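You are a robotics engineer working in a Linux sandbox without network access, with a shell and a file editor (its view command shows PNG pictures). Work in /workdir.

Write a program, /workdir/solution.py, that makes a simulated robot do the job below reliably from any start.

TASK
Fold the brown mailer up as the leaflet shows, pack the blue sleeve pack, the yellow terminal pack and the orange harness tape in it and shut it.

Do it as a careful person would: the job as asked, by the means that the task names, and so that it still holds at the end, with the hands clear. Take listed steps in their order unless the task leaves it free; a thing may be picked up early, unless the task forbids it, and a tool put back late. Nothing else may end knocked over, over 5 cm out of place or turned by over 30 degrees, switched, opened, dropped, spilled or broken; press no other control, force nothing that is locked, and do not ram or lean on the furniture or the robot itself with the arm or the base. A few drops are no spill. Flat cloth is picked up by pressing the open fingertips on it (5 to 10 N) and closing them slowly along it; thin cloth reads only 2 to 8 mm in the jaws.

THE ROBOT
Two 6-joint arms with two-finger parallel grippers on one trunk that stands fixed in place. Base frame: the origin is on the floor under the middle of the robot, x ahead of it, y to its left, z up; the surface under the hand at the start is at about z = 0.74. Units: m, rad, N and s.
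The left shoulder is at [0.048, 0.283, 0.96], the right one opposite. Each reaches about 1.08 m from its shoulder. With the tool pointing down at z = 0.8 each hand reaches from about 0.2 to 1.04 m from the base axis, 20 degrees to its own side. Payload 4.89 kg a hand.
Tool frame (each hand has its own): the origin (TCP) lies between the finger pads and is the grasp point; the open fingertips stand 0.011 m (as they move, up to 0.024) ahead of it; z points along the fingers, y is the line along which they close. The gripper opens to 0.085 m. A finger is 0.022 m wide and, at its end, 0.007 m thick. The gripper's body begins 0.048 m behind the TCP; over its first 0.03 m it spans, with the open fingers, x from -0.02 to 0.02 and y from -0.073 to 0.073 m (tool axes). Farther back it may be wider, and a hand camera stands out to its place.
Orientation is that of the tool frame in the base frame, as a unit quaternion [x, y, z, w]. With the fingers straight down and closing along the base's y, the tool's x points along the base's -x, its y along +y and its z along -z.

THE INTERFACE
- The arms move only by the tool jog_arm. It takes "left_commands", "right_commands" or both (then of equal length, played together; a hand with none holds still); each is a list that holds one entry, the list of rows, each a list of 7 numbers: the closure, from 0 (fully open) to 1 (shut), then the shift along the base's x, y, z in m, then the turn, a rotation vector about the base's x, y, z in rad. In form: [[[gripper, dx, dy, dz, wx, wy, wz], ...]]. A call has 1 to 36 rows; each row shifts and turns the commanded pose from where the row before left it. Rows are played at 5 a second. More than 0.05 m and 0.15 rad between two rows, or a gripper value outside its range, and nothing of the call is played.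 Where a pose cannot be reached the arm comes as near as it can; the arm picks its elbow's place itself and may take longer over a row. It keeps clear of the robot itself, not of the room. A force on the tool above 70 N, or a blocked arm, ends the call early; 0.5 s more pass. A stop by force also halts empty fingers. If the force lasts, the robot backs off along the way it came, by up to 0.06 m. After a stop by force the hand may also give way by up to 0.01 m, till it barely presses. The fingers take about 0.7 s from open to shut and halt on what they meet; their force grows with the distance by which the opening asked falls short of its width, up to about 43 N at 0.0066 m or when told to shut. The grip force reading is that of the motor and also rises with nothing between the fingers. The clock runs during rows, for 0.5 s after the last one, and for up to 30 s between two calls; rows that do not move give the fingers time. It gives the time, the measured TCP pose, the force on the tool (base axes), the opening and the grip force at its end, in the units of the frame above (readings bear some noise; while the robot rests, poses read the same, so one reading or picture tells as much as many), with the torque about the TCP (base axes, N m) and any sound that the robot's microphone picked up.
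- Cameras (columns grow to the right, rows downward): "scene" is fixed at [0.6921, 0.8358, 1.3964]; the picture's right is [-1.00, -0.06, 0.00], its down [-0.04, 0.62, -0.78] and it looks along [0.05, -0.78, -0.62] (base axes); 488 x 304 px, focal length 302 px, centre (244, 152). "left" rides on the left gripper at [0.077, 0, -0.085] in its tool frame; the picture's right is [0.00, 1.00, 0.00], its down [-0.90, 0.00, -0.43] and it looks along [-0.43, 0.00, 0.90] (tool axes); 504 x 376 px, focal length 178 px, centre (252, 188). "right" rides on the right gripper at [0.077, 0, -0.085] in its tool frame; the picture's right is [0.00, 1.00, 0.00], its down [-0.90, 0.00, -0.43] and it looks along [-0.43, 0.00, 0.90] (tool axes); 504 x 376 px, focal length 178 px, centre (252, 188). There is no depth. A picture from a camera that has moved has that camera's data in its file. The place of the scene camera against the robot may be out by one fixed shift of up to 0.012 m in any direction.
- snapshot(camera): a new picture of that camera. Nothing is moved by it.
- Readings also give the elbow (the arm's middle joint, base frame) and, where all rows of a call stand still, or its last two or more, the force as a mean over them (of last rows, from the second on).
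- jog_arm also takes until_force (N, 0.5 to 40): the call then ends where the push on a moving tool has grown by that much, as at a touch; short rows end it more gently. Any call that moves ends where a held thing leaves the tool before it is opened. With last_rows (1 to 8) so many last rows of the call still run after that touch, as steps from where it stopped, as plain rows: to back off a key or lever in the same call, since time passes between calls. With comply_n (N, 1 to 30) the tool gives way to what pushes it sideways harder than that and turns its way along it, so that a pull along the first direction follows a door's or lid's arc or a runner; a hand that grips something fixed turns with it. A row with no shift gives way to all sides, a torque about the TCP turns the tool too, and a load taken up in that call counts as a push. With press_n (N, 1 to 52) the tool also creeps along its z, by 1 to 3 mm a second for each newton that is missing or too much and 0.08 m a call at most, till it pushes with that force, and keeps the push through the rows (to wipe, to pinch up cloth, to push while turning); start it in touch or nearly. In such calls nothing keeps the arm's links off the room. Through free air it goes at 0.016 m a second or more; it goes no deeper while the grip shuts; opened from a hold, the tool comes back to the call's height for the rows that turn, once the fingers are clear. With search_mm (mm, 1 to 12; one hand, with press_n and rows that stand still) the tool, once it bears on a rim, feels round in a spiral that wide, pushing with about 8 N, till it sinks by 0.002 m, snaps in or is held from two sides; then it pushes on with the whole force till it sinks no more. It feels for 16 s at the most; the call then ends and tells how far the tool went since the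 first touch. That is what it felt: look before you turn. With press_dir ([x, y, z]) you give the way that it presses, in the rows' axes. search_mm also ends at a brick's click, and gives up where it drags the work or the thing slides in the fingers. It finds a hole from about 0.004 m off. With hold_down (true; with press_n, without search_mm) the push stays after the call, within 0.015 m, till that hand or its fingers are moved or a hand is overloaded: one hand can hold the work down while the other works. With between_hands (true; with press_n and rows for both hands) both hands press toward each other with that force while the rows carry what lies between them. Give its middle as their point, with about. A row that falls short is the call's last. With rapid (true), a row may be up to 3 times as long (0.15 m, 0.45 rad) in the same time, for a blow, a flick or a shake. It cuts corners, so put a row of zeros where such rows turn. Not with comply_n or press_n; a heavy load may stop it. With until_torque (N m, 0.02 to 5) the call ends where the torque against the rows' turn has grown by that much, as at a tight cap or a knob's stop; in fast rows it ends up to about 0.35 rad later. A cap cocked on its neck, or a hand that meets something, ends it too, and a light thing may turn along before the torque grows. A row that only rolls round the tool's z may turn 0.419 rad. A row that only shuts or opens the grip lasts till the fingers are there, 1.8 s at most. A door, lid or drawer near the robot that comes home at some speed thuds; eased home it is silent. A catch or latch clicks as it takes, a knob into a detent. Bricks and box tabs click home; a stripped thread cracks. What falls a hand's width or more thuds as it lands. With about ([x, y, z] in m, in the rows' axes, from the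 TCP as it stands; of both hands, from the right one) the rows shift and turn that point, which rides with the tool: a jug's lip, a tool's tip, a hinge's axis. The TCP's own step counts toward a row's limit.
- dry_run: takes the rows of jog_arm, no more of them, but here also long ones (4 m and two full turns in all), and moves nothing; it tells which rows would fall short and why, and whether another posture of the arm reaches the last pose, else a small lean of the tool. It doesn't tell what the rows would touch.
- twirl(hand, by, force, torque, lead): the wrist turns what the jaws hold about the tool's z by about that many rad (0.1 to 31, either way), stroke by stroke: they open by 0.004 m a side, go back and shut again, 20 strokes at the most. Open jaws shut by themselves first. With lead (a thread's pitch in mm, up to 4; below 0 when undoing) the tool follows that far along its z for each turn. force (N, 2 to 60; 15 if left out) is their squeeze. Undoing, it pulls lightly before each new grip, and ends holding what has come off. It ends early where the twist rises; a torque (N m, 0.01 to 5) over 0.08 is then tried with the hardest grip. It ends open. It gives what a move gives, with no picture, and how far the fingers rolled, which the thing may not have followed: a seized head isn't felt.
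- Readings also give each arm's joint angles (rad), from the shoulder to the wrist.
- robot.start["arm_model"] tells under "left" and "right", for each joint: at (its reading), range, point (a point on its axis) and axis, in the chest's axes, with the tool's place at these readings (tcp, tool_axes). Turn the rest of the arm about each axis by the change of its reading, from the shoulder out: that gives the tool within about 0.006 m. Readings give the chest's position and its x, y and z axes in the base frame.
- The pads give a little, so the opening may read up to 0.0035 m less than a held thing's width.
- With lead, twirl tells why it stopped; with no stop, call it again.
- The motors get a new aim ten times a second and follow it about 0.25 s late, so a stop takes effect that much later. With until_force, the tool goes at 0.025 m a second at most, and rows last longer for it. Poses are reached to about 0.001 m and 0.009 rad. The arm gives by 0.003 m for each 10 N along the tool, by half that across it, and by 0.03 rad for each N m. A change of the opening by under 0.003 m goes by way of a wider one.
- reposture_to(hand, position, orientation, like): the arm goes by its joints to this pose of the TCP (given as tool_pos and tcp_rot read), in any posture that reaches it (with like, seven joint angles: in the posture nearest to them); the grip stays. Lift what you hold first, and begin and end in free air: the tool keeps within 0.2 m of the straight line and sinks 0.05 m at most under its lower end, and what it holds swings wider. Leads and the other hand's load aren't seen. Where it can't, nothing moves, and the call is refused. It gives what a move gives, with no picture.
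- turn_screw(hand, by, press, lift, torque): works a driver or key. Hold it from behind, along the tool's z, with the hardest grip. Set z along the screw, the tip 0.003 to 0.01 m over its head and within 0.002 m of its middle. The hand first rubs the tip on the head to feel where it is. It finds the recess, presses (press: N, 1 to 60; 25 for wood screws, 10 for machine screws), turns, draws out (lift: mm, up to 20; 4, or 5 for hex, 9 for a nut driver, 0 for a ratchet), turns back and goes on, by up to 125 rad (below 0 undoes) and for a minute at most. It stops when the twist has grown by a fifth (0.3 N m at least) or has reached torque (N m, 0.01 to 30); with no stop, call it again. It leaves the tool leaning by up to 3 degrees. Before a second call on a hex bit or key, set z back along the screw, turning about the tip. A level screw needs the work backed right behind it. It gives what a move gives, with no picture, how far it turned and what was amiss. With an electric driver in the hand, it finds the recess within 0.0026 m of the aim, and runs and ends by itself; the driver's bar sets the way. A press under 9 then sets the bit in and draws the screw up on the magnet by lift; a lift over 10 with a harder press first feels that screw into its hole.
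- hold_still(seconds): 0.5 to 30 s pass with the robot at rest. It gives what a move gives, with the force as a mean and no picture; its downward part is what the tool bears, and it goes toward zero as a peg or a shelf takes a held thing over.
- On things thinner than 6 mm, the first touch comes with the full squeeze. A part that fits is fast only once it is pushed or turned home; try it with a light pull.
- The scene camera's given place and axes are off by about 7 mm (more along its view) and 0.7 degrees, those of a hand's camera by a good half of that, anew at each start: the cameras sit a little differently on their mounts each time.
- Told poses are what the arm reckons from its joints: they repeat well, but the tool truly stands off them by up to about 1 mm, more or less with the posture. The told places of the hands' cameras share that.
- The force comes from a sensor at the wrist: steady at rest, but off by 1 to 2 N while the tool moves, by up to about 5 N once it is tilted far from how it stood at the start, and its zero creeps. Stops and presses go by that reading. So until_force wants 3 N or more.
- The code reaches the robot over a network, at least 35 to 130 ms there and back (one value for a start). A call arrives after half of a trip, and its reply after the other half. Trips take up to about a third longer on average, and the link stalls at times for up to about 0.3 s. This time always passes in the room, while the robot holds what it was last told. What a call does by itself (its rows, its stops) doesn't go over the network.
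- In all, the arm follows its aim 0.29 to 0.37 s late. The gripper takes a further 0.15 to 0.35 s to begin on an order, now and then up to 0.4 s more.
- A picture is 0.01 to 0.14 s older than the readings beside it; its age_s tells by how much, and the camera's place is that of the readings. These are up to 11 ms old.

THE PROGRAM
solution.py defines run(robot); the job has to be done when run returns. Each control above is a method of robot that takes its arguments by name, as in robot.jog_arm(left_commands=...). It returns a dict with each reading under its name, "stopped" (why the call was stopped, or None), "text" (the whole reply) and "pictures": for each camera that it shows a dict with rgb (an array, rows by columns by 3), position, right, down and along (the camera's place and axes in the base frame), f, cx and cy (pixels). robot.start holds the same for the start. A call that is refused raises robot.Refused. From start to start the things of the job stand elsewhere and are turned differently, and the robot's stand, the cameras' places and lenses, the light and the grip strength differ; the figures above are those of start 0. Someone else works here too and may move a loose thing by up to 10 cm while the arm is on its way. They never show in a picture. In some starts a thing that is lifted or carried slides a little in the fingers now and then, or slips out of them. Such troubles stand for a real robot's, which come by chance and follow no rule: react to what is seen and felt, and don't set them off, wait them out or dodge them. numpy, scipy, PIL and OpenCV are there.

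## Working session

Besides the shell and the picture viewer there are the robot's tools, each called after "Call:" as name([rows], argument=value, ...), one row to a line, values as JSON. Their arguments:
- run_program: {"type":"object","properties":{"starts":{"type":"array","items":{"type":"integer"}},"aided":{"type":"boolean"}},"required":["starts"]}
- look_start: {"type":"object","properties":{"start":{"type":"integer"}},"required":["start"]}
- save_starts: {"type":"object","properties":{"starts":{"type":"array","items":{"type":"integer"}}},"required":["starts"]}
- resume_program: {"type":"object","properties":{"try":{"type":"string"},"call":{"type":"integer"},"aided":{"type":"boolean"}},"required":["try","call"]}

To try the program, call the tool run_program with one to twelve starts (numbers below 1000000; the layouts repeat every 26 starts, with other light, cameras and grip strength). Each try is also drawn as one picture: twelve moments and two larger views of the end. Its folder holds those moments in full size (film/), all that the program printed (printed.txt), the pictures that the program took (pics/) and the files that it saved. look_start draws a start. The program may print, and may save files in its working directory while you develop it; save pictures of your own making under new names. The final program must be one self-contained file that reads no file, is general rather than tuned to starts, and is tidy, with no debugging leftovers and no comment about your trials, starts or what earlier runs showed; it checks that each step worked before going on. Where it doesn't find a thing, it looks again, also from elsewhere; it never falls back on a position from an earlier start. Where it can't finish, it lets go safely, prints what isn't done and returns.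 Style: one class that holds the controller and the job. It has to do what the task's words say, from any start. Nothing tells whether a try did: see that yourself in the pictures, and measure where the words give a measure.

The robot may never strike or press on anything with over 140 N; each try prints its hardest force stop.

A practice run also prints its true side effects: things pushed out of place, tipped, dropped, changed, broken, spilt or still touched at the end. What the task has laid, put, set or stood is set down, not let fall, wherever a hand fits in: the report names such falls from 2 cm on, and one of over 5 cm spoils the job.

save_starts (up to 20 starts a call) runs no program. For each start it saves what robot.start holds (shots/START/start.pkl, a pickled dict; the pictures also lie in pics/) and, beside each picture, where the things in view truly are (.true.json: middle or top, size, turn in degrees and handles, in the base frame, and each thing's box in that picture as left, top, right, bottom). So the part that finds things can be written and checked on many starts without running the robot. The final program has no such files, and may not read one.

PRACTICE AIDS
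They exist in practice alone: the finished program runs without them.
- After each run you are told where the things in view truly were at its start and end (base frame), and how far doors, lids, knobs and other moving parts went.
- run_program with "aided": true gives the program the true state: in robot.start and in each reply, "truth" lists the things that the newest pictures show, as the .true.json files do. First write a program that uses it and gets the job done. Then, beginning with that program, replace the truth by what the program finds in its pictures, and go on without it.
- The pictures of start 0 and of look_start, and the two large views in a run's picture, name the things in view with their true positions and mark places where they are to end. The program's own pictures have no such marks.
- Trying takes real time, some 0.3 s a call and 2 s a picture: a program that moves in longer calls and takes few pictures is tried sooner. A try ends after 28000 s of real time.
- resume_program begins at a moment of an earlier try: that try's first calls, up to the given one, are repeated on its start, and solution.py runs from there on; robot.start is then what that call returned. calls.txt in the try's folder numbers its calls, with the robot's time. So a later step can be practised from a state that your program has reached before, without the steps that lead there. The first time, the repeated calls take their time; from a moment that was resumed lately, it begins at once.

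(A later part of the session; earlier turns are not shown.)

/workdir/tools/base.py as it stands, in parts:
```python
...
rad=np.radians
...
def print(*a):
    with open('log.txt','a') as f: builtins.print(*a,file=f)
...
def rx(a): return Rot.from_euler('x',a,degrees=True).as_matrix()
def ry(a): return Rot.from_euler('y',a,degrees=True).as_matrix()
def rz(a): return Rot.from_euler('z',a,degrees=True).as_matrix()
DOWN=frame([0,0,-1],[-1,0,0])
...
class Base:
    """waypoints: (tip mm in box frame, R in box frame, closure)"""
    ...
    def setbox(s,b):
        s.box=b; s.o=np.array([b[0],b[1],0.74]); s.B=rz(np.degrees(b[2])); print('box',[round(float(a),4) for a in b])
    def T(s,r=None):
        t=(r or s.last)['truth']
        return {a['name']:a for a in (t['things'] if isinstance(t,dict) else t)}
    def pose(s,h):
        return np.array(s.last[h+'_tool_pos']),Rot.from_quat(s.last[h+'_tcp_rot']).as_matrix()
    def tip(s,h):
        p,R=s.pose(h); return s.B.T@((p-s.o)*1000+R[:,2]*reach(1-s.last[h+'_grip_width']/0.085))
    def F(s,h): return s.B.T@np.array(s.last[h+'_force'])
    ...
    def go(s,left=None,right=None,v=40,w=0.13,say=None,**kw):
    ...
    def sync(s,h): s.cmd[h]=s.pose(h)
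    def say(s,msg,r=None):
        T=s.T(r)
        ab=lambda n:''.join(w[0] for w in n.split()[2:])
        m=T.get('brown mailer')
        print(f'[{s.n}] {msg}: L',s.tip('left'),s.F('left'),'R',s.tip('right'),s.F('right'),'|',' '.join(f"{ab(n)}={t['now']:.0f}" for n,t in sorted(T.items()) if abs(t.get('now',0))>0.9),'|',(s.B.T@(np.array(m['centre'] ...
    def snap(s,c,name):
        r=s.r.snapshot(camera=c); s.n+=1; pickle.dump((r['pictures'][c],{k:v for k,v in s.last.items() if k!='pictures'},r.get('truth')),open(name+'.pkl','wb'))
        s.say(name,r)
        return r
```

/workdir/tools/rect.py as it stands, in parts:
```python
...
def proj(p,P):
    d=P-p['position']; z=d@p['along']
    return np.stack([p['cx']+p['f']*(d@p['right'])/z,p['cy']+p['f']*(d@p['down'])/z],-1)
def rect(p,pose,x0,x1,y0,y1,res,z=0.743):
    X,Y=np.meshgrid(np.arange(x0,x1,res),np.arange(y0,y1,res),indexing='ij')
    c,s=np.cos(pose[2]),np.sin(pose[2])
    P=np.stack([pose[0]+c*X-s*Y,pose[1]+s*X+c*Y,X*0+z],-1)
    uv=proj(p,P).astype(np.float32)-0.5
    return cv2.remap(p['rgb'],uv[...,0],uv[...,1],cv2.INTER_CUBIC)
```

Call:
run_program(starts=[18], aided=true)

```text
start 18: the program ran to its end; ended at 129 s after 46 calls; force stops 0; side effects: none; picture: runs/006_start18/film.png
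truly, at the start (base frame, m): brown mailer middle [0.73, -0.014, 0.741], turned -90.0 degrees; blue sleeve pack middle [0.973, 0.308, 0.748], turned 7.0 degrees; brown mailer inside top [0.734, -0.014, 0.743], turned -90.0 degrees; yellow terminal pack middle [0.853, -0.217, 0.748], turned 128.0 degrees; orange harness tape middle [0.625, -0.249, 0.748], turned -116.0 degrees; brown mailer right front ear middle [0.643, -0.126, 0.741], turned to -0.0 degrees (shut 90.0, open 0.0); brown mailer left front ear middle [0.645, 0.1, 0.741], turned to -0.0 degrees (shut 90.0, open 0.0); brown mailer right inner wall middle [0.728, -0.219, 0.741], turned to -0.0 degrees (shut 90.0, open 0.0); brown mailer right wall top middle [0.729, -0.181, 0.741], turned to -0.0 degrees (shut 90.0, open 0.0); brown mailer right outer wall middle [0.729, -0.143, 0.741], turned to -0.0 degrees (shut 90.0, open 0.0); brown mailer left inner wall middle [0.731, 0.192, 0.741], turned to -0.0 degrees (shut 90.0, open 0.0); brown mailer left wall top middle [0.731, 0.154, 0.741], turned to -0.0 degrees (shut 90.0, open 0.0); brown mailer left outer wall middle [0.731, 0.115, 0.741], turned to -0.0 degrees (shut 90.0, open 0.0); brown mailer front wall middle [0.643, -0.013, 0.741], turned to 0.0 degrees (shut 90.0, open 0.0); brown mailer right back ear middle [0.814, -0.127, 0.741], turned to 0.0 degrees (shut 90.0, open 0.0)
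truly, at the end (base frame, m): brown mailer middle [0.672, -0.013, 0.742], turned -90.0 degrees; blue sleeve pack middle [0.973, 0.308, 0.748], turned 7.0 degrees; brown mailer inside top [0.676, -0.013, 0.743], turned -90.0 degrees; yellow terminal pack middle [0.853, -0.217, 0.748], turned 128.0 degrees; orange harness tape middle [0.597, -0.25, 0.748], turned -112.0 degrees; brown mailer right front ear middle [0.605, -0.125, 0.772], turned to 0.0 degrees (shut 90.0, open 0.0); brown mailer front wall middle [0.606, -0.012, 0.773], turned to 65.0 degrees (shut 90.0, open 0.0); brown mailer right outer wall middle [0.671, -0.142, 0.742], turned to 0.0 degrees (shut 90.0, open 0.0); brown mailer left front ear middle [0.607, 0.1, 0.772], turned to 0.3 degrees (shut 90.0, open 0.0); brown mailer right back ear middle [0.757, -0.126, 0.742], turned to 0.1 degrees (shut 90.0, open 0.0); brown mailer right wall top middle [0.671, -0.181, 0.742], turned to -0.0 degrees (shut 90.0, open 0.0); brown mailer back wall middle [0.759, -0.014, 0.742], turned to 0.0 degrees (shut 90.0, open 0.0); brown mailer right inner wall middle [0.67, -0.219, 0.742], turned to -0.0 degrees (shut 90.0, open 0.0); brown mailer right lid wing middle [0.843, -0.122, 0.742], turned to 0.0 degrees (shut 90.0, open 0.0); brown mailer lid middle [0.844, -0.014, 0.742], turned to -0.0 degrees (shut 90.0, open 0.0); brown mailer left outer wall middle [0.673, 0.116, 0.742], turned to 0.1 degrees (shut 90.0, open 0.0)
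truly, parts that move: brown mailer right front ear turns from 90 (shut) to 0 (open) degrees: -0 at the start, -0 to -0 on the way, 0 at the end; brown mailer left front ear turns from 90 (shut) to 0 (open) degrees: -0 at the start, -0 to 0.4 on the way, 0.3 at the end; brown mailer right inner wall turns from 90 (shut) to 0 (open) degrees: -0 at the start, -0 to -0 on the way, -0 at the end; brown mailer right wall top turns from 90 (shut) to 0 (open) degrees: -0 at the start, -0 to -0 on the way, -0 at the end; brown mailer right outer wall turns from 90 (shut) to 0 (open) degrees: -0 at the start, -0 to 0.1 on the way, 0 at the end; brown mailer left inner wall turns from 90 (shut) to 0 (open) degrees: -0 at the start, -0 to -0 on the way, -0 at the end; brown mailer left wall top turns from 90 (shut) to 0 (open) degrees: -0 at the start, -0.1 to -0 on the way, -0.1 at the end; brown mailer left outer wall turns from 90 (shut) to 0 (open) degrees: -0 at the start, -0 to 0.3 on the way, 0.1 at the end
```

```bash
cd /workdir; d=$(ls -d runs/* | tail -1); cat $d/log.txt
```

```text
box [0.7297, -0.0137, -0.0074]
[1] above: L [ 24.7 255.2   9.8] [ 0.  -0.3  0.2] R [ 10.5 -39.7  15.2] [-0.7 -1.4  0.9] |  | [ 0. -0.  1.] (-90.0, 0)
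[2] down: L [ 24.4 252.5   1. ] [-0.1 -0.1  0.3] R [ 10.6 -40.    6.1] [-0.3 -0.9  0.6] |  | [ 0. -0.  1.] (-90.0, 0)
[3] hold: L [ 24.  252.5   1.5] [-0.1 -0.   0. ] R [ 10.7 -39.9   2.5] [-7.9 -3.5 24.6] |  | [ 0. -0.  1.] (-90.0, 0)
   >> stopped in row 8 (left hand): touch
[4] touch: L [ 24.5 245.3   0.7] [-0.4  1.1  0.8] R [ 10.8 -39.9   2.5] [-7.4 -2.7 24.2] |  | [ 0. -0.  1.] (-90.0, 0)
[5] 0 deg: L [ 24.4 236.4   2.1] [0.3 1.4 3.2] R [ 10.9 -39.9   2.5] [-7.1 -3.3 24.1] |  | [ 0. -0.  1.] (-90.0, 0)
[]
[6] 3 deg: L [ 24.3 217.4   8.6] [ 0.1  0.1 -0.2] R [ 11.  -39.8   2.5] [-6.9 -2.7 24. ] |  | [ 0. -0.  1.] (-90.0, 0)
[]
[7] 6 deg: L [ 24.2 194.   15. ] [-0.   0.1 -0.4] R [ 11.  -39.8   2.5] [-6.7 -2.5 24. ] |  | [0. 1. 1.] (-90.0, 0)
[]
[8] 9 deg: L [ 24.3 171.7  20.1] [-0.2 -0.  -0.1] R [ 11.1 -39.8   2.5] [-6.7 -2.7 24.2] |  | [0. 1. 1.] (-90.0, 0)
[]
[9] 12 deg: L [ 24.2 147.7  24.3] [ 0.5  0.1 -0.1] R [ 11.1 -39.8   2.5] [-6.1 -2.4 24.1] |  | [0. 1. 1.] (-90.0, 0)
[]
[10] 16 deg: L [ 24.  123.2  28.9] [ 0.2 -0.3 -0.2] R [ 11.2 -39.8   2.5] [-6.4 -2.5 24. ] |  | [0. 1. 1.] (-90.0, 0)
[]
[11] 22 deg: L [ 24.  105.9  40.2] [ 0.2  0.3 -0.1] R [ 11.2 -39.8   2.5] [-5.8 -2.4 24.1] |  | [0. 1. 1.] (-90.0, 0)
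[]
[12] 30 deg: L [24.5 85.3 54. ] [-0.1 -0.  -0.3] R [ 11.2 -39.6   2.6] [-6.2 -2.2 23.6] |  | [0. 1. 1.] (-90.0, 0)
[]
[13] 40 deg: L [24.5 59.5 68. ] [ 0.3 -0.4 -0.2] R [ 11.2 -39.6   2.6] [-5.7 -2.2 23.9] |  | [0. 1. 1.] (-90.0, 0)
[]
[14] s0: L [24.5 59.5 68. ] [ 0.3 -0.4 -0.2] R [ 11.2 -39.6   2.6] [-5.7 -2.2 23.9] |  | [0. 1. 1.] (-90.0, 0)
[15] released: L [ 25.5 280.   99.4] [ 0.  -0.2  0. ] R [ 11.4 -39.5   2.6] [-5.  -2.2 25.4] |  | [0. 1. 1.] (-90.0, 0)
[17] press: L [-99.5 280.3 129.1] [ 0.4 -0.5  0.1] R [-0.3  0.9  2.3] [-3.8  0.5 12. ] |  | [ 0. -0.  1.] (-90.0, 0)
[18] dragged: L [-99.3 280.3 128.9] [-0.1 -0.3  0. ] R [-72.5   0.1   1.2] [ 5.4  0.1 11.4] |  | [-61.  -1.   1.] (-88.0, 0)
[19] s1: L [-99.3 280.3 128.9] [-0.1 -0.3  0. ] R [-72.5   0.1   1.2] [ 5.4  0.1 11.4] |  | [-61.  -1.   1.] (-88.0, 0)
box [0.669, -0.014, -0.0074]
[21] hold: L [-38.7 280.6 129.1] [ 0.3 -0.4 -0.4] R [ 17.8 -50.3   2.8] [-5.  -1.9 23.5] |  | [-1. -0.  1.] (-88.0, 0)
[23] under: L [-149.9   51.   -11. ] [-0.3 -1.7  0.2] R [ 17.9 -50.1   2.7] [-5.1 -1.3 25.7] |  | [0. 0. 1.] (-88.0, 0)
[24] s2: L [-149.9   51.   -11. ] [-0.3 -1.7  0.2] R [ 17.9 -50.1   2.7] [-5.1 -1.3 25.7] |  | [0. 0. 1.] (-88.0, 0)
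[25] lift: L [-124.3   50.7  -13.5] [-1.6 -2.4 -0.5] R [ 17.9 -50.1   2.7] [-4.8 -1.5 25.2] | fw=2 | [0. 0. 1.] (-88.0, 0)
[26] lift: L [-118.1   50.9  -12.4] [-2.5 -1.2 -1.9] R [ 18.1 -50.1   2.7] [-4.1 -1.4 25.1] | fw=7 | [-0.  1.  1.] (-88.0, 0)
[27] lift: L [-115.6   51.4   -9.4] [-3.6 -0.7 -2.1] R [ 18.4 -50.    2.5] [-4.3 -1.4 25.2] | fw=10 | [-0.  1.  1.] (-89.0, 0)
[28] lift: L [-115.1   51.1   -6.9] [-3.1 -0.2 -2.6] R [ 18.5 -50.    2.5] [-3.9 -1.9 25.1] | fw=12 | [-0.  1.  1.] (-89.0, 0)
[29] lift: L [-114.4   51.    -3.2] [-2.1 -2.4 -2.4] R [ 18.5 -50.    2.5] [-3.3 -1.6 25.1] | fw=15 | [1. 1. 1.] (-89.0, 0)
[30] lift: L [-112.9   51.4    0.8] [-1.6 -2.2 -3.6] R [ 18.7 -49.9   2.5] [-3.3 -1.4 25.2] | fw=18 | [1. 1. 1.] (-89.0, 0)
[31] lift: L [-111.    51.4    6.3] [-2.3 -0.8 -3. ] R [ 18.7 -49.9   2.5] [-2.9 -1.4 24.8] | fw=23 | [1. 1. 1.] (-89.0, 0)
[32] lift: L [-108.1   51.8   10.8] [-4.  -0.6 -2.2] R [ 18.9 -49.9   2.5] [-2.5 -1.  24.9] | fw=27 | [1. 1. 1.] (-89.0, 0)
[33] released: L [-133.8   51.3   -1.8] [ 0.4 -1.7  0.3] R [ 19.2 -49.7   2.5] [-2.2 -1.  25. ] | fw=10 | [1. 1. 1.] (-89.0, 0)
[35] push 60: L [-83.5  51.9  30. ] [-3.8 -1.5 -3. ] R [ 19.6 -49.6   2.5] [-1.3 -0.3 24.8] | fw=58 | [2. 1. 1.] (-89.0, 0)
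[36] released: L [-113.7   51.7   10.9] [ 0.1 -1.8  0.4] R [ 19.5 -49.6   2.5] [-1.2 -0.8 24.2] | fw=27 | [2. 1. 1.] (-89.0, 0)
[37] push 90: L [-59.4  51.4  30.7] [-4.5 -0.  -1.9] R [ 19.6 -49.6   2.7] [-0.4 -0.4 23.7] | fw=88 | [3. 1. 1.] (-90.0, 0)
[38] released: L [-114.2   51.7   10.2] [ 0.4 -1.7  0.2] R [ 19.7 -49.6   2.7] [-0.3 -0.7 24.2] | fw=43 | [3. 1. 1.] (-90.0, 0)
[39] push 110: L [-46.   51.3  31.3] [-4.1 -1.9 -0.1] R [ 20.1 -49.5   2.7] [ 0.9 -0.4 23.4] | fw=105 | [4. 2. 1.] (-90.0, 0)
[40] released: L [-114.3   51.5   10.2] [ 0.2 -1.7  0.5] R [ 20.  -49.5   2.7] [ 0.6 -0.1 23.3] | fw=53 | [4. 2. 1.] (-90.0, 0)
[41] push 130: L [-27.8  50.2  31.2] [-3.7 -2.2  0.7] R [ 20.  -49.5   2.7] [ 0.8 -0.2 23.4] | fw=126 | [4. 2. 1.] (-90.0, 0)
[42] released: L [-114.8   51.     9.8] [ 0.4 -1.7  0.4] R [ 20.  -49.5   2.7] [ 0.7  0.1 24. ] | fw=65 | [4. 2. 1.] (-90.0, 0)
[42] 10s: L [-114.8   51.     9.8] [ 0.6 -1.5  0.1] R [ 20.  -49.6   2.7] [ 0.8 -0.2 23.9] | fw=65 | [4. 2. 1.] (-90.0, 0)
[42] 30s: L [-114.8   51.     9.8] [ 0.  -1.6  0.1] R [ 19.9 -49.6   2.7] [ 0.7  0.  24. ] | fw=65 | [4. 2. 1.] (-90.0, 0)
[43] r7: L [-114.8   51.     9.8] [ 0.  -1.6  0.1] R [ 19.9 -49.6   2.7] [ 0.7  0.  24. ] | fw=65 | [4. 2. 1.] (-90.0, 0)
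resync right [ -1.2  -0.2 -13. ]
```

```bash
cd /workdir; tail -6 runs/006_start18/calls.txt; cat >> tools/base.py <<'E'
    def rel(s,h,d,n,still=0,say=None,**kw):
        rows=[[s.g[h],*(s.B@np.array(d,float)/1000/n),0,0,0]]*n+[[s.g[h],0,0,0,0,0,0]]*still
        if 'press_dir' in kw: kw['press_dir']=[float(a) for a in s.B@kw['press_dir']]
        s.last=s.r.jog_arm(**{h+'_commands':[[[float(x) for x in r] for r in rows]]},**kw); s.n+=1; s.sync(h)
        if say: s.say(say+('*' if s.last['stopped'] else ''))
def truebox(robot):
    t=robot.start['truth']; T={a['name']:a for a in (t['things'] if isinstance(t,dict) else t)}
    m=T['brown mailer']; return [m['centre'][0],m['centre'][1],rad(m['yaw']+90)]
E
cat tools/base.py > solution.py; cat >> solution.py <<'E'
def run(robot):
    b=Base(robot,truebox(robot))
    H=rx(20)@rz(90)@DOWN
    b.go(right=[([20,-50,40],rx(20)@DOWN,1),([60,-70,60],rx(20)@DOWN,1),([60,-70,60],H,1),([42,-70,14],H,1)])
    b.rel('right',[0,0,-5],3,6,press_n=25,press_dir=[0,0,-1],hold_down=True,say='hold')
    Q=ry(-50)@rz(-170)@DOWN
    b.go(left=[([-100,50,33],Q),([-30,50,33],Q)],v=8,say='125')
    Q=ry(-20)@rx(-15)@rz(-170)@DOWN
    b.go(left=[([-18,50,33],Q)],v=8,say='135')
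    for z in (26,20,15,11,8):
        b.go(left=[([-10,50,z],Q)]*4,v=4,say='z %d'%z)
        if b.F('left')[2]>15: break
    for x,z in ((-18,30),(-30,38),(-45,40),(-60,40),(-80,40)):
        b.go(left=[([x,50,z],Q)]*4,v=6,say='back')
    b.snap('scene','s0')
    Q=ry(15)@rx(-15)@rz(-170)@DOWN
    b.go(left=[([-80,50,100],Q),([-20,50,100],Q),([-20,50,50],Q)],say='inside')
    for x,z in ((-50,50),(-60,45),(-75,40),(-90,28)):
        b.go(left=[([x,50,z],Q)]*4,v=6,say='reverse')
        b.go(left=[([-30,50,50],Q)]*3,v=8,say='released')
    b.go(left=[([-30,50,110],Q),([-30,200,110],rz(-90)@DOWN)])
    # friction on the card
    Q=rz(-90)@DOWN
    b.go(left=[([0,130,10],Q)])
    b.rel('left',[0,0,-10],5,until_force=3,say='card')
    b.rel('left',[0,0,0],5,press_n=8,say='press')
    for i in range(3): b.rel('left',[0,8,0],6,press_n=8,say='slide')
    def trial(name,Q,g,y,z,f,lifts):
        print('---',name)
        b.go(left=[(b.tip('left')+[0,0,20],b.B.T@b.pose('left')[1]),([25,y,40],Q,g),([25,y,z+25],Q,g),([25,y,z+25],Q,g),([25,y,z+5],Q,g)])
        b.rel('left',[0,0,-10],8,until_force=3,say='table')
        b.rel('left',[0,-14,0],10,until_force=5,say='edge')
        b.rel('left',[0,0,0],4,press_n=f,press_dir=[0,-1,0],say='press')
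        a0=0
        for a1 in lifts:
            b.rel('left',[0,145*(np.cos(rad(a1))-np.cos(rad(a0))),145*(np.sin(rad(a1))-np.sin(rad(a0)))],8,3,press_n=f,press_dir=[0,-1,0],say='lift %d'%a1); a0=a1
            if b.F('left')[1]<1: break
        b.rel('left',[0,30,0],4,say='off')
    trial('x 5N',Q,1,255,0,5,[5])
    trial('x 9N',Q,1,255,0,9,[5])
    trial('inner 6N',rx(-8)@DOWN,0,238-42.5+6,7,6,[5])
    trial('outer 4N',rx(8)@DOWN,0,238+50+6,7,4,[5])
    trial('x 7N',Q,1,255,0,7,[5,10,15,20,25,30])
    b.snap('scene','s1')
E
```

```text
41 93.3 s jog_arm
42 96.4 s jog_arm
43 107.0 s hold_still
44 127.5 s hold_still
45 127.6 s snapshot
46 129.1 s jog_arm
```

Call:
resume_program(try="006_start18", call=44, aided=true)

```text
start 18: the program ran to its end; ended at 256 s after 60 calls; force stops 0; side effects: kit box is still touched; picture: runs/007_start18/film.png
truly, at the start (base frame, m): brown mailer middle [0.73, -0.014, 0.741], turned -90.0 degrees; blue sleeve pack middle [0.973, 0.308, 0.748], turned 7.0 degrees; brown mailer inside top [0.734, -0.014, 0.743], turned -90.0 degrees; yellow terminal pack middle [0.853, -0.217, 0.748], turned 128.0 degrees; orange harness tape middle [0.625, -0.249, 0.748], turned -116.0 degrees; brown mailer right front ear middle [0.643, -0.126, 0.741], turned to -0.0 degrees (shut 90.0, open 0.0); brown mailer left front ear middle [0.645, 0.1, 0.741], turned to -0.0 degrees (shut 90.0, open 0.0); brown mailer right inner wall middle [0.728, -0.219, 0.741], turned to -0.0 degrees (shut 90.0, open 0.0); brown mailer right wall top middle [0.729, -0.181, 0.741], turned to -0.0 degrees (shut 90.0, open 0.0); brown mailer right outer wall middle [0.729, -0.143, 0.741], turned to -0.0 degrees (shut 90.0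, open 0.0); brown mailer left inner wall middle [0.731, 0.192, 0.741], turned to -0.0 degrees (shut 90.0, open 0.0); brown mailer left wall top middle [0.731, 0.154, 0.741], turned to -0.0 degrees (shut 90.0, open 0.0); brown mailer left outer wall middle [0.731, 0.115, 0.741], turned to -0.0 degrees (shut 90.0, open 0.0); brown mailer front wall middle [0.643, -0.013, 0.741], turned to 0.0 degrees (shut 90.0, open 0.0); brown mailer right back ear middle [0.814, -0.127, 0.741], turned to 0.0 degrees (shut 90.0, open 0.0)
truly, at the end (base frame, m): brown mailer middle [0.681, -0.009, 0.741], turned -95.0 degrees; blue sleeve pack middle [0.973, 0.308, 0.748], turned 7.0 degrees; brown mailer inside top [0.685, -0.009, 0.743], turned -95.0 degrees; yellow terminal pack middle [0.853, -0.218, 0.748], turned 128.0 degrees; orange harness tape middle [0.585, -0.249, 0.748], turned -102.0 degrees; brown mailer left inner wall middle [0.7, 0.196, 0.742], turned to 0.0 degrees (shut 90.0, open 0.0); brown mailer right back ear middle [0.756, -0.129, 0.742], turned to 0.1 degrees (shut 90.0, open 0.0); brown mailer right outer wall middle [0.669, -0.138, 0.742], turned to 0.1 degrees (shut 90.0, open 0.0); brown mailer left wall top middle [0.696, 0.158, 0.742], turned to -0.0 degrees (shut 90.0, open 0.0); brown mailer back wall middle [0.768, -0.017, 0.742], turned to 0.1 degrees (shut 90.0, open 0.0); brown mailer right wall top middle [0.665, -0.176, 0.742], turned to -0.1 degrees (shut 90.0, open 0.0); brown mailer left outer wall middle [0.693, 0.119, 0.742], turned to -0.0 degrees (shut 90.0, open 0.0); brown mailer right front ear middle [0.596, -0.114, 0.766], turned to -7.1 degrees (shut 90.0, open 0.0); brown mailer right inner wall middle [0.662, -0.214, 0.742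], turned to -0.1 degrees (shut 90.0, open 0.0); brown mailer right lid wing middle [0.842, -0.132, 0.742], turned to -0.0 degrees (shut 90.0, open 0.0); brown mailer front wall middle [0.608, -0.002, 0.769], turned to 51.8 degrees (shut 90.0, open 0.0)
truly, parts that move: brown mailer right front ear turns from 90 (shut) to 0 (open) degrees: -0 at the start, -27.9 to -0 on the way, -7.1 at the end; brown mailer left front ear turns from 90 (shut) to 0 (open) degrees: -0 at the start, -27.9 to 0.4 on the way, -7.1 at the end; brown mailer right inner wall turns from 90 (shut) to 0 (open) degrees: -0 at the start, -0.1 to -0 on the way, -0.1 at the end; brown mailer right wall top turns from 90 (shut) to 0 (open) degrees: -0 at the start, -0.1 to -0 on the way, -0.1 at the end; brown mailer right outer wall turns from 90 (shut) to 0 (open) degrees: -0 at the start, -0 to 0.1 on the way, 0.1 at the end; brown mailer left inner wall turns from 90 (shut) to 0 (open) degrees: -0 at the start, -0 to 2.6 on the way, 0 at the end; brown mailer left wall top turns from 90 (shut) to 0 (open) degrees: -0 at the start, -0.1 to 2.8 on the way, -0 at the end; brown mailer left outer wall turns from 90 (shut) to 0 (open) degrees: -0 at the start, -0 to 2.3 on the way, -0 at the end
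```

```bash
cd /workdir; d=$(ls -d runs/* | tail -1); cat $d/log.txt | sed 's/ R \[[^]]*\] \[[^]]*\]//'
```

```text
box [0.673, -0.012, 0.0]
[2] hold: L [-118.4   49.9    9.6] [ 0.4 -1.   0.3] | fw=65 | [ 0. -1.  1.] (-90.0, 0)
[3] 125: L [-30.3  50.1  34.2] [-1.7 -2.   1.9] | fw=119 | [4. 2. 1.] (-93.0, 0)
[4] 135: L [-18.8  50.2  33.8] [-3.  -1.1  1.4] | fw=134 | [7. 3. 1.] (-95.0, 0)
[5] z 26: L [-10.8  50.   30. ] [-5.3 -0.7  6.5] | fw=140 lfe=-11 rfe=-11 | [9. 3. 1.] (-96.0, 0)
[6] z 20: L [-9.5 50.  27.1] [-2.4 -0.9 13. ] | fw=144 lfe=-19 rfe=-19 | [9. 3. 1.] (-96.0, 0)
[7] z 15: L [-9.2 50.1 23.8] [-2.4 -0.3 15.5] | fw=147 lfe=-28 rfe=-28 | [9. 3. 1.] (-96.0, 0)
[8] back: L [-18.3  51.   30.9] [-2.   0.7  0.3] | fw=134 lfe=-10 rfe=-10 | [9. 3. 1.] (-96.0, 0)
[9] back: L [-29.8  50.4  39.3] [-1.   0.2  1. ] | fw=116 lfe=-10 rfe=-10 | [9. 3. 1.] (-96.0, 0)
[10] back: L [-44.8  50.4  40.8] [-0.6 -0.2  0.7] | fw=97 lfe=-10 rfe=-10 | [9. 3. 1.] (-96.0, 0)
[11] back: L [-60.   50.8  41. ] [-0.2  0.   0.5] | fw=84 lfe=-10 rfe=-10 | [9. 3. 1.] (-96.0, 0)
[12] back: L [-79.8  50.2  41. ] [ 0.2  0.  -0.1] | fw=84 lfe=-10 rfe=-10 | [9. 3. 1.] (-96.0, 0)
[13] s0: L [-79.8  50.2  41. ] [ 0.2  0.  -0.1] | fw=84 lfe=-10 rfe=-10 | [9. 3. 1.] (-96.0, 0)
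[14] inside: L [-19.4  50.7  51.1] [-0.4  1.3  0.1] | fw=84 lfe=-10 rfe=-10 | [9. 3. 1.] (-96.0, 0)
[15] reverse: L [-50.4  50.6  50.7] [-0.1  1.1 -0.1] | fw=64 lfe=-10 rfe=-10 | [9. 3. 1.] (-96.0, 0)
[16] released: L [-29.9  50.7  50.6] [-0.3  1.2 -0.3] | fw=66 lfe=-10 rfe=-10 | [9. 3. 1.] (-96.0, 0)
[17] reverse: L [-60.1  50.3  46.1] [0.5 1.1 0.5] | fw=54 lfe=-8 rfe=-8 | [9. 3. 2.] (-96.0, 0)
[18] released: L [-30.6  50.5  51.2] [-0.4  1.3  0.1] | fw=67 lfe=-8 rfe=-8 | [9. 3. 1.] (-96.0, 0)
[19] reverse: L [-74.7  50.3  40.9] [0.9 1.3 0.6] | fw=42 lfe=-5 rfe=-5 | [8. 3. 1.] (-96.0, 0)
[20] released: L [-29.8  50.3  50.6] [-0.3  0.9  0. ] | fw=65 lfe=-7 rfe=-7 | [8. 3. 1.] (-96.0, 0)
[21] reverse: L [-90.   49.9  29.1] [0.8 1.2 1. ] | fw=26 lfe=-3 rfe=-2 | [8. 3. 1.] (-95.0, 0)
[22] released: L [-30.7  50.5  51.4] [-0.5  1.  -0.2] | fw=52 lfe=-7 rfe=-7 | [8. 3. 1.] (-95.0, 0)
[25] card*: L [ -1.4 130.7   2.3] [ 0.6 -0.1  0.2] | lfe=-7 rfe=-7 | [8. 3. 1.] (-95.0, 0)
[26] press: L [ -1.1 130.7   2. ] [-2.8  0.   6.3] | lfe=-7 rfe=-7 | [8. 3. 1.] (-95.0, 0)
[27] slide: L [  0.  137.2   2. ] [-0.7 -4.   7.1] | lfe=-7 rfe=-7 | [8. 3. 1.] (-95.0, 0)
[28] slide: L [  0.3 144.8   1.9] [ 0.3 -4.   7.2] | lfe=-7 rfe=-7 | [8. 3. 1.] (-95.0, 0)
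[29] slide: L [  0.5 151.9   1.9] [ 0.1 -4.7  8.3] | lfe=-7 rfe=-7 | [8. 3. 1.] (-95.0, 0)
--- x 5N
[31] table*: L [ 23.8 257.3  -0.4] [ 0.5 -0.1  0.2] | fw=52 rfe=-7 | [8. 3. 1.] (-95.0, 0)
[32] edge*: L [ 23.6 256.4  -0.3] [0.8 0.8 0.3] | fw=52 rfe=-7 | [8. 3. 1.] (-95.0, 0)
[33] press: L [ 23.6 256.3  -0.7] [-0.5  5.1  0.9] | fw=52 rfe=-7 | [8. 3. 1.] (-95.0, 0)
[34] lift 5: L [ 23.6 255.4  12.1] [-0.2  4.5 -0.1] | fw=52 liw=3 low=2 lwt=3 rfe=-7 | [8. 3. 1.] (-95.0, 0)
[35] off: L [ 23.6 283.7  11.7] [-0.2 -0.1 -0.2] | fw=52 liw=1 rfe=-7 | [8. 3. 1.] (-95.0, 0)
--- x 9N
[37] table*: L [ 24.6 255.1   2.3] [-0.1 -0.2  0.5] | fw=52 rfe=-7 | [8. 3. 1.] (-95.0, 0)
[38] edge: L [ 25.6 241.4   2.2] [0.1 1.3 1.9] | fw=52 rfe=-7 | [8. 3. 1.] (-95.0, 0)
[39] press: L [ 25.1 236.3   2.1] [0.1 1.3 1.7] | fw=52 rfe=-7 | [8. 3. 1.] (-95.0, 0)
[40] lift 5: L [ 25.2 208.7  14.6] [ 0.   0.5 -0.1] | lfe=-7 rfe=-7 | [8. 3. 1.] (-95.0, 0)
[41] off: L [ 24.9 239.   14.8] [ 0.3 -0.5 -0.1] | fw=52 rfe=-7 | [8. 3. 1.] (-95.0, 0)
--- inner 6N
[43] table*: L [ 25.1 200.8   8.6] [0.1 0.3 0.8] | lfe=-7 rfe=-7 | [8. 3. 1.] (-95.0, 0)
[44] edge: L [ 25.3 187.3   8.9] [-0.2  1.4  1.7] | lfe=-7 rfe=-7 | [8. 3. 1.] (-95.0, 0)
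[45] press: L [ 25.4 184.1   8.9] [0.6 0.4 1.9] | lfe=-7 rfe=-7 | [8. 3. 1.] (-95.0, 0)
[46] lift 5: L [ 25.  167.3  20.8] [-0.5  0.7 -0.2] | lfe=-7 rfe=-7 | [8. 3. 1.] (-95.0, 0)
[47] off: L [ 25.4 197.3  21.4] [-0.2 -0.3  0.2] | lfe=-7 rfe=-7 | [8. 3. 1.] (-95.0, 0)
--- outer 4N
[49] table*: L [ 24.5 293.8   8.4] [ 0.2 -0.2  0.4] | fw=52 rfe=-7 | [8. 3. 1.] (-95.0, 0)
[50] edge: L [ 24.3 280.4   8.6] [0.8 0.5 1.4] | fw=52 rfe=-7 | [8. 3. 1.] (-95.0, 0)
[51] press: L [ 25.  276.    8.3] [0.3 0.7 1.7] | fw=52 rfe=-7 | [8. 3. 1.] (-95.0, 0)
[52] lift 5: L [ 25.3 262.   20.5] [ 0.1 -0.4  0.1] | fw=52 rfe=-7 | [8. 3. 1.] (-95.0, 0)
[53] off: L [ 24.8 291.6  20.9] [ 0.3 -0.5 -0.1] | fw=52 rfe=-7 | [8. 3. 1.] (-95.0, 0)
--- x 7N
[55] table*: L [ 24.8 256.    2.5] [ 0.2 -0.2  0.3] | fw=52 rfe=-7 | [8. 3. 1.] (-95.0, 0)
[56] edge: L [ 24.7 241.5   2.3] [0.3 1.1 1.6] | fw=52 rfe=-7 | [8. 3. 1.] (-95.0, 0)
[57] press: L [ 25.5 236.3   2.2] [0.2 1.1 1.5] | fw=52 rfe=-7 | [8. 3. 1.] (-95.0, 0)
[58] lift 5: L [ 25.  213.6  14.6] [0.3 0.2 0.1] | lfe=-7 rfe=-7 | [8. 3. 1.] (-95.0, 0)
[59] off: L [ 25.4 243.9  15.1] [ 0.  -0.1  0.3] | fw=52 rfe=-7 | [8. 3. 1.] (-95.0, 0)
[60] s1: L [ 25.4 243.9  15.1] [ 0.  -0.1  0.3] | fw=52 rfe=-7 | [8. 3. 1.] (-95.0, 0)
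```

```bash
cd /workdir; python3 - <<'E'
s=open('tools/base.py').read()
s=s[:s.index('def truebox')]+'''
    def rebox(s): s.setbox(truebox(s.last))
PIV={'':('centre',0,0),' left outer wall':('pivot',0,93.2),' right outer wall':('pivot',0,-93.2),' front wall':('pivot',-51.5,0),' back wall':('pivot',51.5,0)}
def truebox(r):
    t=r['truth']; T={a['name']:a for a in (t['things'] if isinstance(t,dict) else t)}
    A=[];B=[]
    for n,(k,x,y) in PIV.items():
        if 'brown mailer'+n in T: A.append(complex(x,y)/1000);B.append(complex(*T['brown mailer'+n][k][:2]))
    A=np.array(A);B=np.array(B); r=np.sum((B-B.mean())*np.conj(A-A.mean()))+0.004*np.exp(1j*rad(T['brown mailer']['yaw']+90)); r/=abs(r); c=B.mean()-r*A.mean()
    return np.array([c.real,c.imag,np.angle(r)])
'''
open('tools/base.py','w').write(s)
E
cat tools/base.py > solution.py; cat >> solution.py <<'E'
def run(robot):
    b=Base(robot,truebox(robot.start))
    Q=ry(-50)@rz(-170)@DOWN
    for i in range(3):
        b.go(left=[([-90,30,33],Q),([-31,30,32],Q)]+[([-31,30,32],Q)]*2,v=8,say='125')
        b.go(left=[([-90,30,33],Q)]*3,v=8,say='rel')
    b.go(left=[([-90,30,33],Q),([-31,30,32],Q)]+[([-31,30,32],Q)]*2,v=8,say='125')
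    b.last=robot.hold_still(seconds=15); b.say('15s')
    b.go(left=[([-90,30,33],Q)]*3,v=8,say='rel')
    b.go(left=[([-90,30,33],Q),([-23,30,32],Q)]+[([-23,30,32],Q)]*2,v=8,say='133')
    b.go(left=[([-90,30,33],Q)]*3,v=8,say='rel')
    b.go(left=[([-100,50,110],Q),([-30,200,110],rz(-90)@DOWN)])
    Q=rz(-90)@DOWN
    def trial(name,Q,g,y,z,f,lifts,off=True):
        print('---',name); b.rebox()
        b.go(left=[(b.tip('left')+[0,0,20],b.B.T@b.pose('left')[1]),([25,y,40],Q,g),([25,y,z+25],Q,g),([25,y,z+25],Q,g),([25,y,z+5],Q,g)])
        b.rel('left',[0,0,-10],8,until_force=3,say='table')
        b.rel('left',[0,-14,0],10,until_force=5,say='edge')
        b.rel('left',[0,0,0],4,press_n=f,press_dir=[0,-1,0],say='press')
        a0=0
        for a1 in lifts:
            b.rel('left',[0,145*(np.cos(rad(a1))-np.cos(rad(a0))),145*(np.sin(rad(a1))-np.sin(rad(a0)))],8,3,press_n=f,press_dir=[0,-1,0],say='lift %d'%a1); a0=a1
            if b.F('left')[1]<1: break
        if off: b.rel('left',[0,30,0],4,say='off')
    trial('x 10N',Q,1,255,0,10,[5])
    trial('inner 6N',rx(-6)@DOWN,0,238-42.5+6,5,6,[5])
    trial('outer 4N',rx(6)@DOWN,0,238+50+6,5,4,[5])
    trial('x 7N',Q,1,255,0,7,[5,10,15,20,25,30])
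    b.snap('scene','s1')
E
```

```text
(no output)
```

Call:
resume_program(try="006_start18", call=44, aided=true)

```text
start 18: the program ran to its end; ended at 242 s after 41 calls; force stops 0; side effects: kit box is still touched; picture: runs/008_start18/film.png
truly, at the start (base frame, m): brown mailer middle [0.73, -0.014, 0.741], turned -90.0 degrees; blue sleeve pack middle [0.973, 0.308, 0.748], turned 7.0 degrees; brown mailer inside top [0.734, -0.014, 0.743], turned -90.0 degrees; yellow terminal pack middle [0.853, -0.217, 0.748], turned 128.0 degrees; orange harness tape middle [0.625, -0.249, 0.748], turned -116.0 degrees; brown mailer right front ear middle [0.643, -0.126, 0.741], turned to -0.0 degrees (shut 90.0, open 0.0); brown mailer left front ear middle [0.645, 0.1, 0.741], turned to -0.0 degrees (shut 90.0, open 0.0); brown mailer right inner wall middle [0.728, -0.219, 0.741], turned to -0.0 degrees (shut 90.0, open 0.0); brown mailer right wall top middle [0.729, -0.181, 0.741], turned to -0.0 degrees (shut 90.0, open 0.0); brown mailer right outer wall middle [0.729, -0.143, 0.741], turned to -0.0 degrees (shut 90.0, open 0.0); brown mailer left inner wall middle [0.731, 0.192, 0.741], turned to -0.0 degrees (shut 90.0, open 0.0); brown mailer left wall top middle [0.731, 0.154, 0.741], turned to -0.0 degrees (shut 90.0, open 0.0); brown mailer left outer wall middle [0.731, 0.115, 0.741], turned to -0.0 degrees (shut 90.0, open 0.0); brown mailer front wall middle [0.643, -0.013, 0.741], turned to 0.0 degrees (shut 90.0, open 0.0); brown mailer right back ear middle [0.814, -0.127, 0.741], turned to 0.0 degrees (shut 90.0, open 0.0)
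truly, at the end (base frame, m): brown mailer middle [0.673, -0.013, 0.741], turned -91.0 degrees; blue sleeve pack middle [0.973, 0.308, 0.748], turned 7.0 degrees; brown mailer inside top [0.677, -0.013, 0.743], turned -91.0 degrees; yellow terminal pack middle [0.853, -0.217, 0.748], turned 128.0 degrees; orange harness tape middle [0.598, -0.25, 0.748], turned -112.0 degrees; brown mailer right outer wall middle [0.672, -0.142, 0.742], turned to 0.1 degrees (shut 90.0, open 0.0); brown mailer right back ear middle [0.757, -0.127, 0.742], turned to 0.1 degrees (shut 90.0, open 0.0); brown mailer right front ear middle [0.611, -0.125, 0.774], turned to 0.0 degrees (shut 90.0, open 0.0); brown mailer left inner wall middle [0.676, 0.192, 0.749], turned to 2.0 degrees (shut 90.0, open 0.0); brown mailer back wall middle [0.76, -0.014, 0.741], turned to 0.0 degrees (shut 90.0, open 0.0); brown mailer front wall middle [0.613, -0.012, 0.775], turned to 75.0 degrees (shut 90.0, open 0.0); brown mailer right wall top middle [0.671, -0.181, 0.742], turned to -0.0 degrees (shut 90.0, open 0.0); brown mailer left wall top middle [0.675, 0.155, 0.742], turned to 8.2 degrees (shut 90.0, open 0.0); brown mailer right inner wall middle [0.671, -0.219, 0.742], turned to -0.0 degrees (shut 90.0, open 0.0); brown mailer left outer wall middle [0.675, 0.116, 0.741], turned to -0.0 degrees (shut 90.0, open 0.0); brown mailer right lid wing middle [0.843, -0.123, 0.742], turned to 0.0 degrees (shut 90.0, open 0.0)
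truly, parts that move: brown mailer right front ear turns from 90 (shut) to 0 (open) degrees: -0 at the start, -0 to -0 on the way, 0 at the end; brown mailer left front ear turns from 90 (shut) to 0 (open) degrees: -0 at the start, -0 to 0.3 on the way, 0.2 at the end; brown mailer right inner wall turns from 90 (shut) to 0 (open) degrees: -0 at the start, -0 to -0 on the way, -0 at the end; brown mailer right wall top turns from 90 (shut) to 0 (open) degrees: -0 at the start, -0 to -0 on the way, -0 at the end; brown mailer right outer wall turns from 90 (shut) to 0 (open) degrees: -0 at the start, -0 to 0.1 on the way, 0.1 at the end; brown mailer left inner wall turns from 90 (shut) to 0 (open) degrees: -0 at the start, -0 to 16.1 on the way, 2 at the end; brown mailer left wall top turns from 90 (shut) to 0 (open) degrees: -0 at the start, -0.1 to 22.6 on the way, 8.2 at the end; brown mailer left outer wall turns from 90 (shut) to 0 (open) degrees: -0 at the start, -0 to 2.6 on the way, -0 at the end
```

```bash
cd /workdir; d=$(ls -d runs/* | tail -1); cat $d/log.txt | sed 's/ R \[[^]]*\] \[[^]]*\]//'
```

```text
box [0.6728, -0.0124, -0.0089]
[1] 125: L [-32.   30.6  32.5] [-3.  -2.2  0.7] | fw=125 | [0. 0. 1.] (-90.0, 0)
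[2] rel: L [-90.2  30.2  33.6] [ 0.5 -1.   0.1] | fw=68 | [0. 0. 1.] (-90.0, 0)
[3] 125: L [-32.1  30.   32.7] [-3.2 -1.3  0.6] | fw=125 | [0. 0. 1.] (-90.0, 0)
[4] rel: L [-90.1  30.5  32.9] [ 0.4 -1.9 -0.1] | fw=70 | [0. 0. 1.] (-90.0, 0)
[5] 125: L [-31.4  30.2  32.9] [-3.3 -1.6  0.5] | fw=126 | [0. 0. 1.] (-90.0, 0)
[6] rel: L [-90.3  30.1  33.6] [ 0.5 -1.6  0.3] | fw=71 | [0. 0. 1.] (-90.0, 0)
[7] 125: L [-31.8  30.5  33.1] [-2.7 -0.8  1.1] | fw=125 | [0. 0. 1.] (-90.0, 0)
[7] 15s: L [-31.8  30.5  33.1] [-2.2 -0.7  1.3] | fw=125 | [0. 0. 1.] (-90.0, 0)
[8] rel: L [-90.3  30.3  32.8] [ 0.6 -1.6  0.2] | fw=73 | [0. 0. 1.] (-90.0, 0)
[9] 133: L [-25.   30.   32.9] [-4.1 -1.8  1.5] | fw=132 | [0. 0. 1.] (-91.0, 0)
[10] rel: L [-90.1  30.6  33.6] [ 0.4 -1.4  0.1] | fw=75 | [0. 0. 1.] (-91.0, 0)
--- x 10N
box [0.6728, -0.0124, -0.0115]
[13] table*: L [ 23.6 255.8  -0.6] [ 0.4 -0.4  0.2] | fw=75 | [0. 0. 1.] (-91.0, 0)
[14] edge*: L [ 23.9 250.7  -0.4] [0.8 0.9 0.4] | fw=75 | [0. 0. 1.] (-91.0, 0)
[15] press: L [ 24.  250.6  -0.7] [0.2 8.3 1. ] | fw=75 | [ 0. -1.  1.] (-91.0, 0)
[16] lift 5: L [ 24.7 249.   12.1] [-0.3  9.   1.1] | fw=75 liw=5 lwt=5 | [ 0. -1.  1.] (-91.0, 0)
[17] off: L [ 24.6 275.1  11.6] [0.  0.  0.1] | fw=75 | [ 0. -1.  1.] (-91.0, 0)
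--- inner 6N
box [0.6732, -0.0128, -0.0116]
[19] table*: L [ 24.  201.4   4.5] [-0.1  0.1  1.3] | fw=75 | [-0. -0.  1.] (-91.0, 0)
[20] edge*: L [ 24.7 197.2   4.7] [0.4 1.6 0.3] | fw=75 | [-0. -0.  1.] (-91.0, 0)
[21] press: L [ 24.7 196.8   4.6] [-1.3  5.3  1.4] | fw=75 | [-0. -0.  1.] (-91.0, 0)
[22] lift 5: L [ 24.6 196.1  17.3] [-0.4  5.6 -0.2] | fw=75 liw=3 low=2 lwt=4 | [-0. -0.  1.] (-91.0, 0)
[23] off: L [ 24.5 223.6  16.9] [-0.   0.2  0.1] | fw=75 | [-0. -0.  1.] (-91.0, 0)
--- outer 4N
box [0.6732, -0.013, -0.0135]
[25] table*: L [ 25.2 294.4   4.4] [0.6 0.1 0.2] | fw=75 | [-0. -0.  1.] (-91.0, 0)
[26] edge: L [ 25.4 281.1   4.5] [-0.3  3.4  0.2] | fw=75 liw=1 lwt=1 | [-0. -0.  1.] (-91.0, 0)
[27] press: L [ 25.5 280.6   4.6] [0.9 3.5 0. ] | fw=75 liw=1 lwt=1 | [-0. -0.  1.] (-91.0, 0)
[28] lift 5: L [ 25.4 278.6  17. ] [0.2 3.1 0. ] | fw=75 liw=4 low=3 lwt=4 | [-0. -0.  1.] (-91.0, 0)
[29] off: L [ 25.5 308.1  17.1] [ 0.3 -0.1  0. ] | fw=75 | [-0. -0.  1.] (-91.0, 0)
--- x 7N
box [0.6734, -0.013, -0.0168]
[31] table*: L [ 24.9 254.8  -0.7] [0.4 0.  0.3] | fw=75 | [-0. -0.  1.] (-91.0, 0)
[32] edge*: L [ 24.9 250.9  -0.5] [ 0.8  0.9 -0.2] | fw=75 | [-0. -0.  1.] (-91.0, 0)
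[33] press: L [ 25.  250.8  -0.8] [-0.9  6.8 -0.1] | fw=75 | [-0. -0.  1.] (-91.0, 0)
[34] lift 5: L [ 25.2 249.7  11.6] [-1.   6.9  0.5] | fw=75 liw=3 low=2 lwt=4 | [-0. -0.  1.] (-91.0, 0)
[35] lift 10: L [ 25.3 246.6  25. ] [1.6 5.4 1.1] | fw=75 liw=9 low=2 lwt=9 | [-0. -0.  1.] (-91.0, 0)
[36] lift 15: L [ 25.2 241.2  37. ] [0.6 5.5 1.1] | fw=75 liw=14 low=2 lwt=14 | [-0. -0.  1.] (-91.0, 0)
[37] lift 20: L [ 25.5 233.8  49.2] [-0.9  3.9  1.1] | fw=75 liw=16 low=2 lwt=23 | [-0. -0.  1.] (-91.0, 0)
[38] lift 25: L [ 25.7 221.5  60.6] [-0.2  0.1  0.1] | fw=75 liw=2 lwt=8 | [-0. -0.  1.] (-91.0, 0)
[39] off: L [ 25.4 251.3  60.8] [ 0.  -0.4  0.1] | fw=75 liw=2 lwt=8 | [-0. -0.  1.] (-91.0, 0)
[40] s1: L [ 25.4 251.3  60.8] [ 0.  -0.4  0.1] | fw=75 liw=2 lwt=8 | [-0. -0.  1.] (-91.0, 0)
```

```bash
cd /workdir; python3 - <<'E'
import sys; sys.path.insert(0,'tools')
from rect import *
ims=[]
for n in ('grip0','grip1','grip3'):
    p,l,_=pickle.load(open(f'runs/003_start0/{n}.pkl','rb'))
    t=np.array(l['right_tool_pos'])
    Z,X=np.meshgrid(np.arange(0.32,-0.04,-0.0005),np.arange(0.13,-0.13,-0.0005),indexing='ij')
    uv=proj(p,t+np.stack([X,0*X,Z],-1)).astype(np.float32)-0.5
    im=cv2.remap(p['rgb'],uv[...,0],uv[...,1],cv2.INTER_CUBIC)[...,::-1]; im=cv2.convertScaleAbs(im,alpha=1.7)
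    for z in range(-40,320,20):
        r=int((320-z)*2); cv2.line(im,(0,r),(520,r),(255,128,0),1); cv2.putText(im,str(z),(0,r),0,0.4,(0,0,255))
    for x in range(-120,130,20):
        r=int((x+130)*2); cv2.line(im,(r,0),(r,720),(255,128,0),1); cv2.putText(im,str(x),(r,10),0,0.4,(0,0,255))
    ims.append(im)
cv2.imwrite('v/a.png',np.hstack(ims))
ims=[]
for s in range(26):
    d=pickle.load(open(f'shots/{s}/start.pkl','rb'))
    a=rect(d['pictures']['scene'],[0,0,0],0.45,1.35,-0.95,0.85,0.005,0.74)[::-1,::-1,::-1].copy()
    for x in (0.6,0.8,1.0,1.1): r=int((1.35-x)/0.005); cv2.line(a,(0,r),(400,r),(255,128,0),1)
    for y in (-0.5,0,0.5): r=int((0.85-y)/0.005); cv2.line(a,(r,0),(r,200),(255,128,0),1)
    cv2.putText(a,str(s),(5,20),0,0.7,(0,255,255),2); ims.append(a)
ims=ims[:25]
cv2.imwrite('v/b.png',np.vstack([np.hstack(ims[i:i+5]) for i in range(0,25,5)]))
E
MUJOCO_GL=osmesa python3 -c "
import mujoco
m=mujoco.MjModel.from_xml_string('<mujoco/>'); r=mujoco.Renderer(m); print('ok')" 2>&1 | tail -1;MUJOCO_GL=egl python3 -c "
import mujoco
m=mujoco.MjModel.from_xml_string('<mujoco/>'); r=mujoco.Renderer(m); print('ok')" 2>&1 | tail -1
```

```text
AttributeError: 'NoneType' object has no attribute 'glGetError'
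AttributeError: 'NoneType' object has no attribute 'eglQueryString'
```

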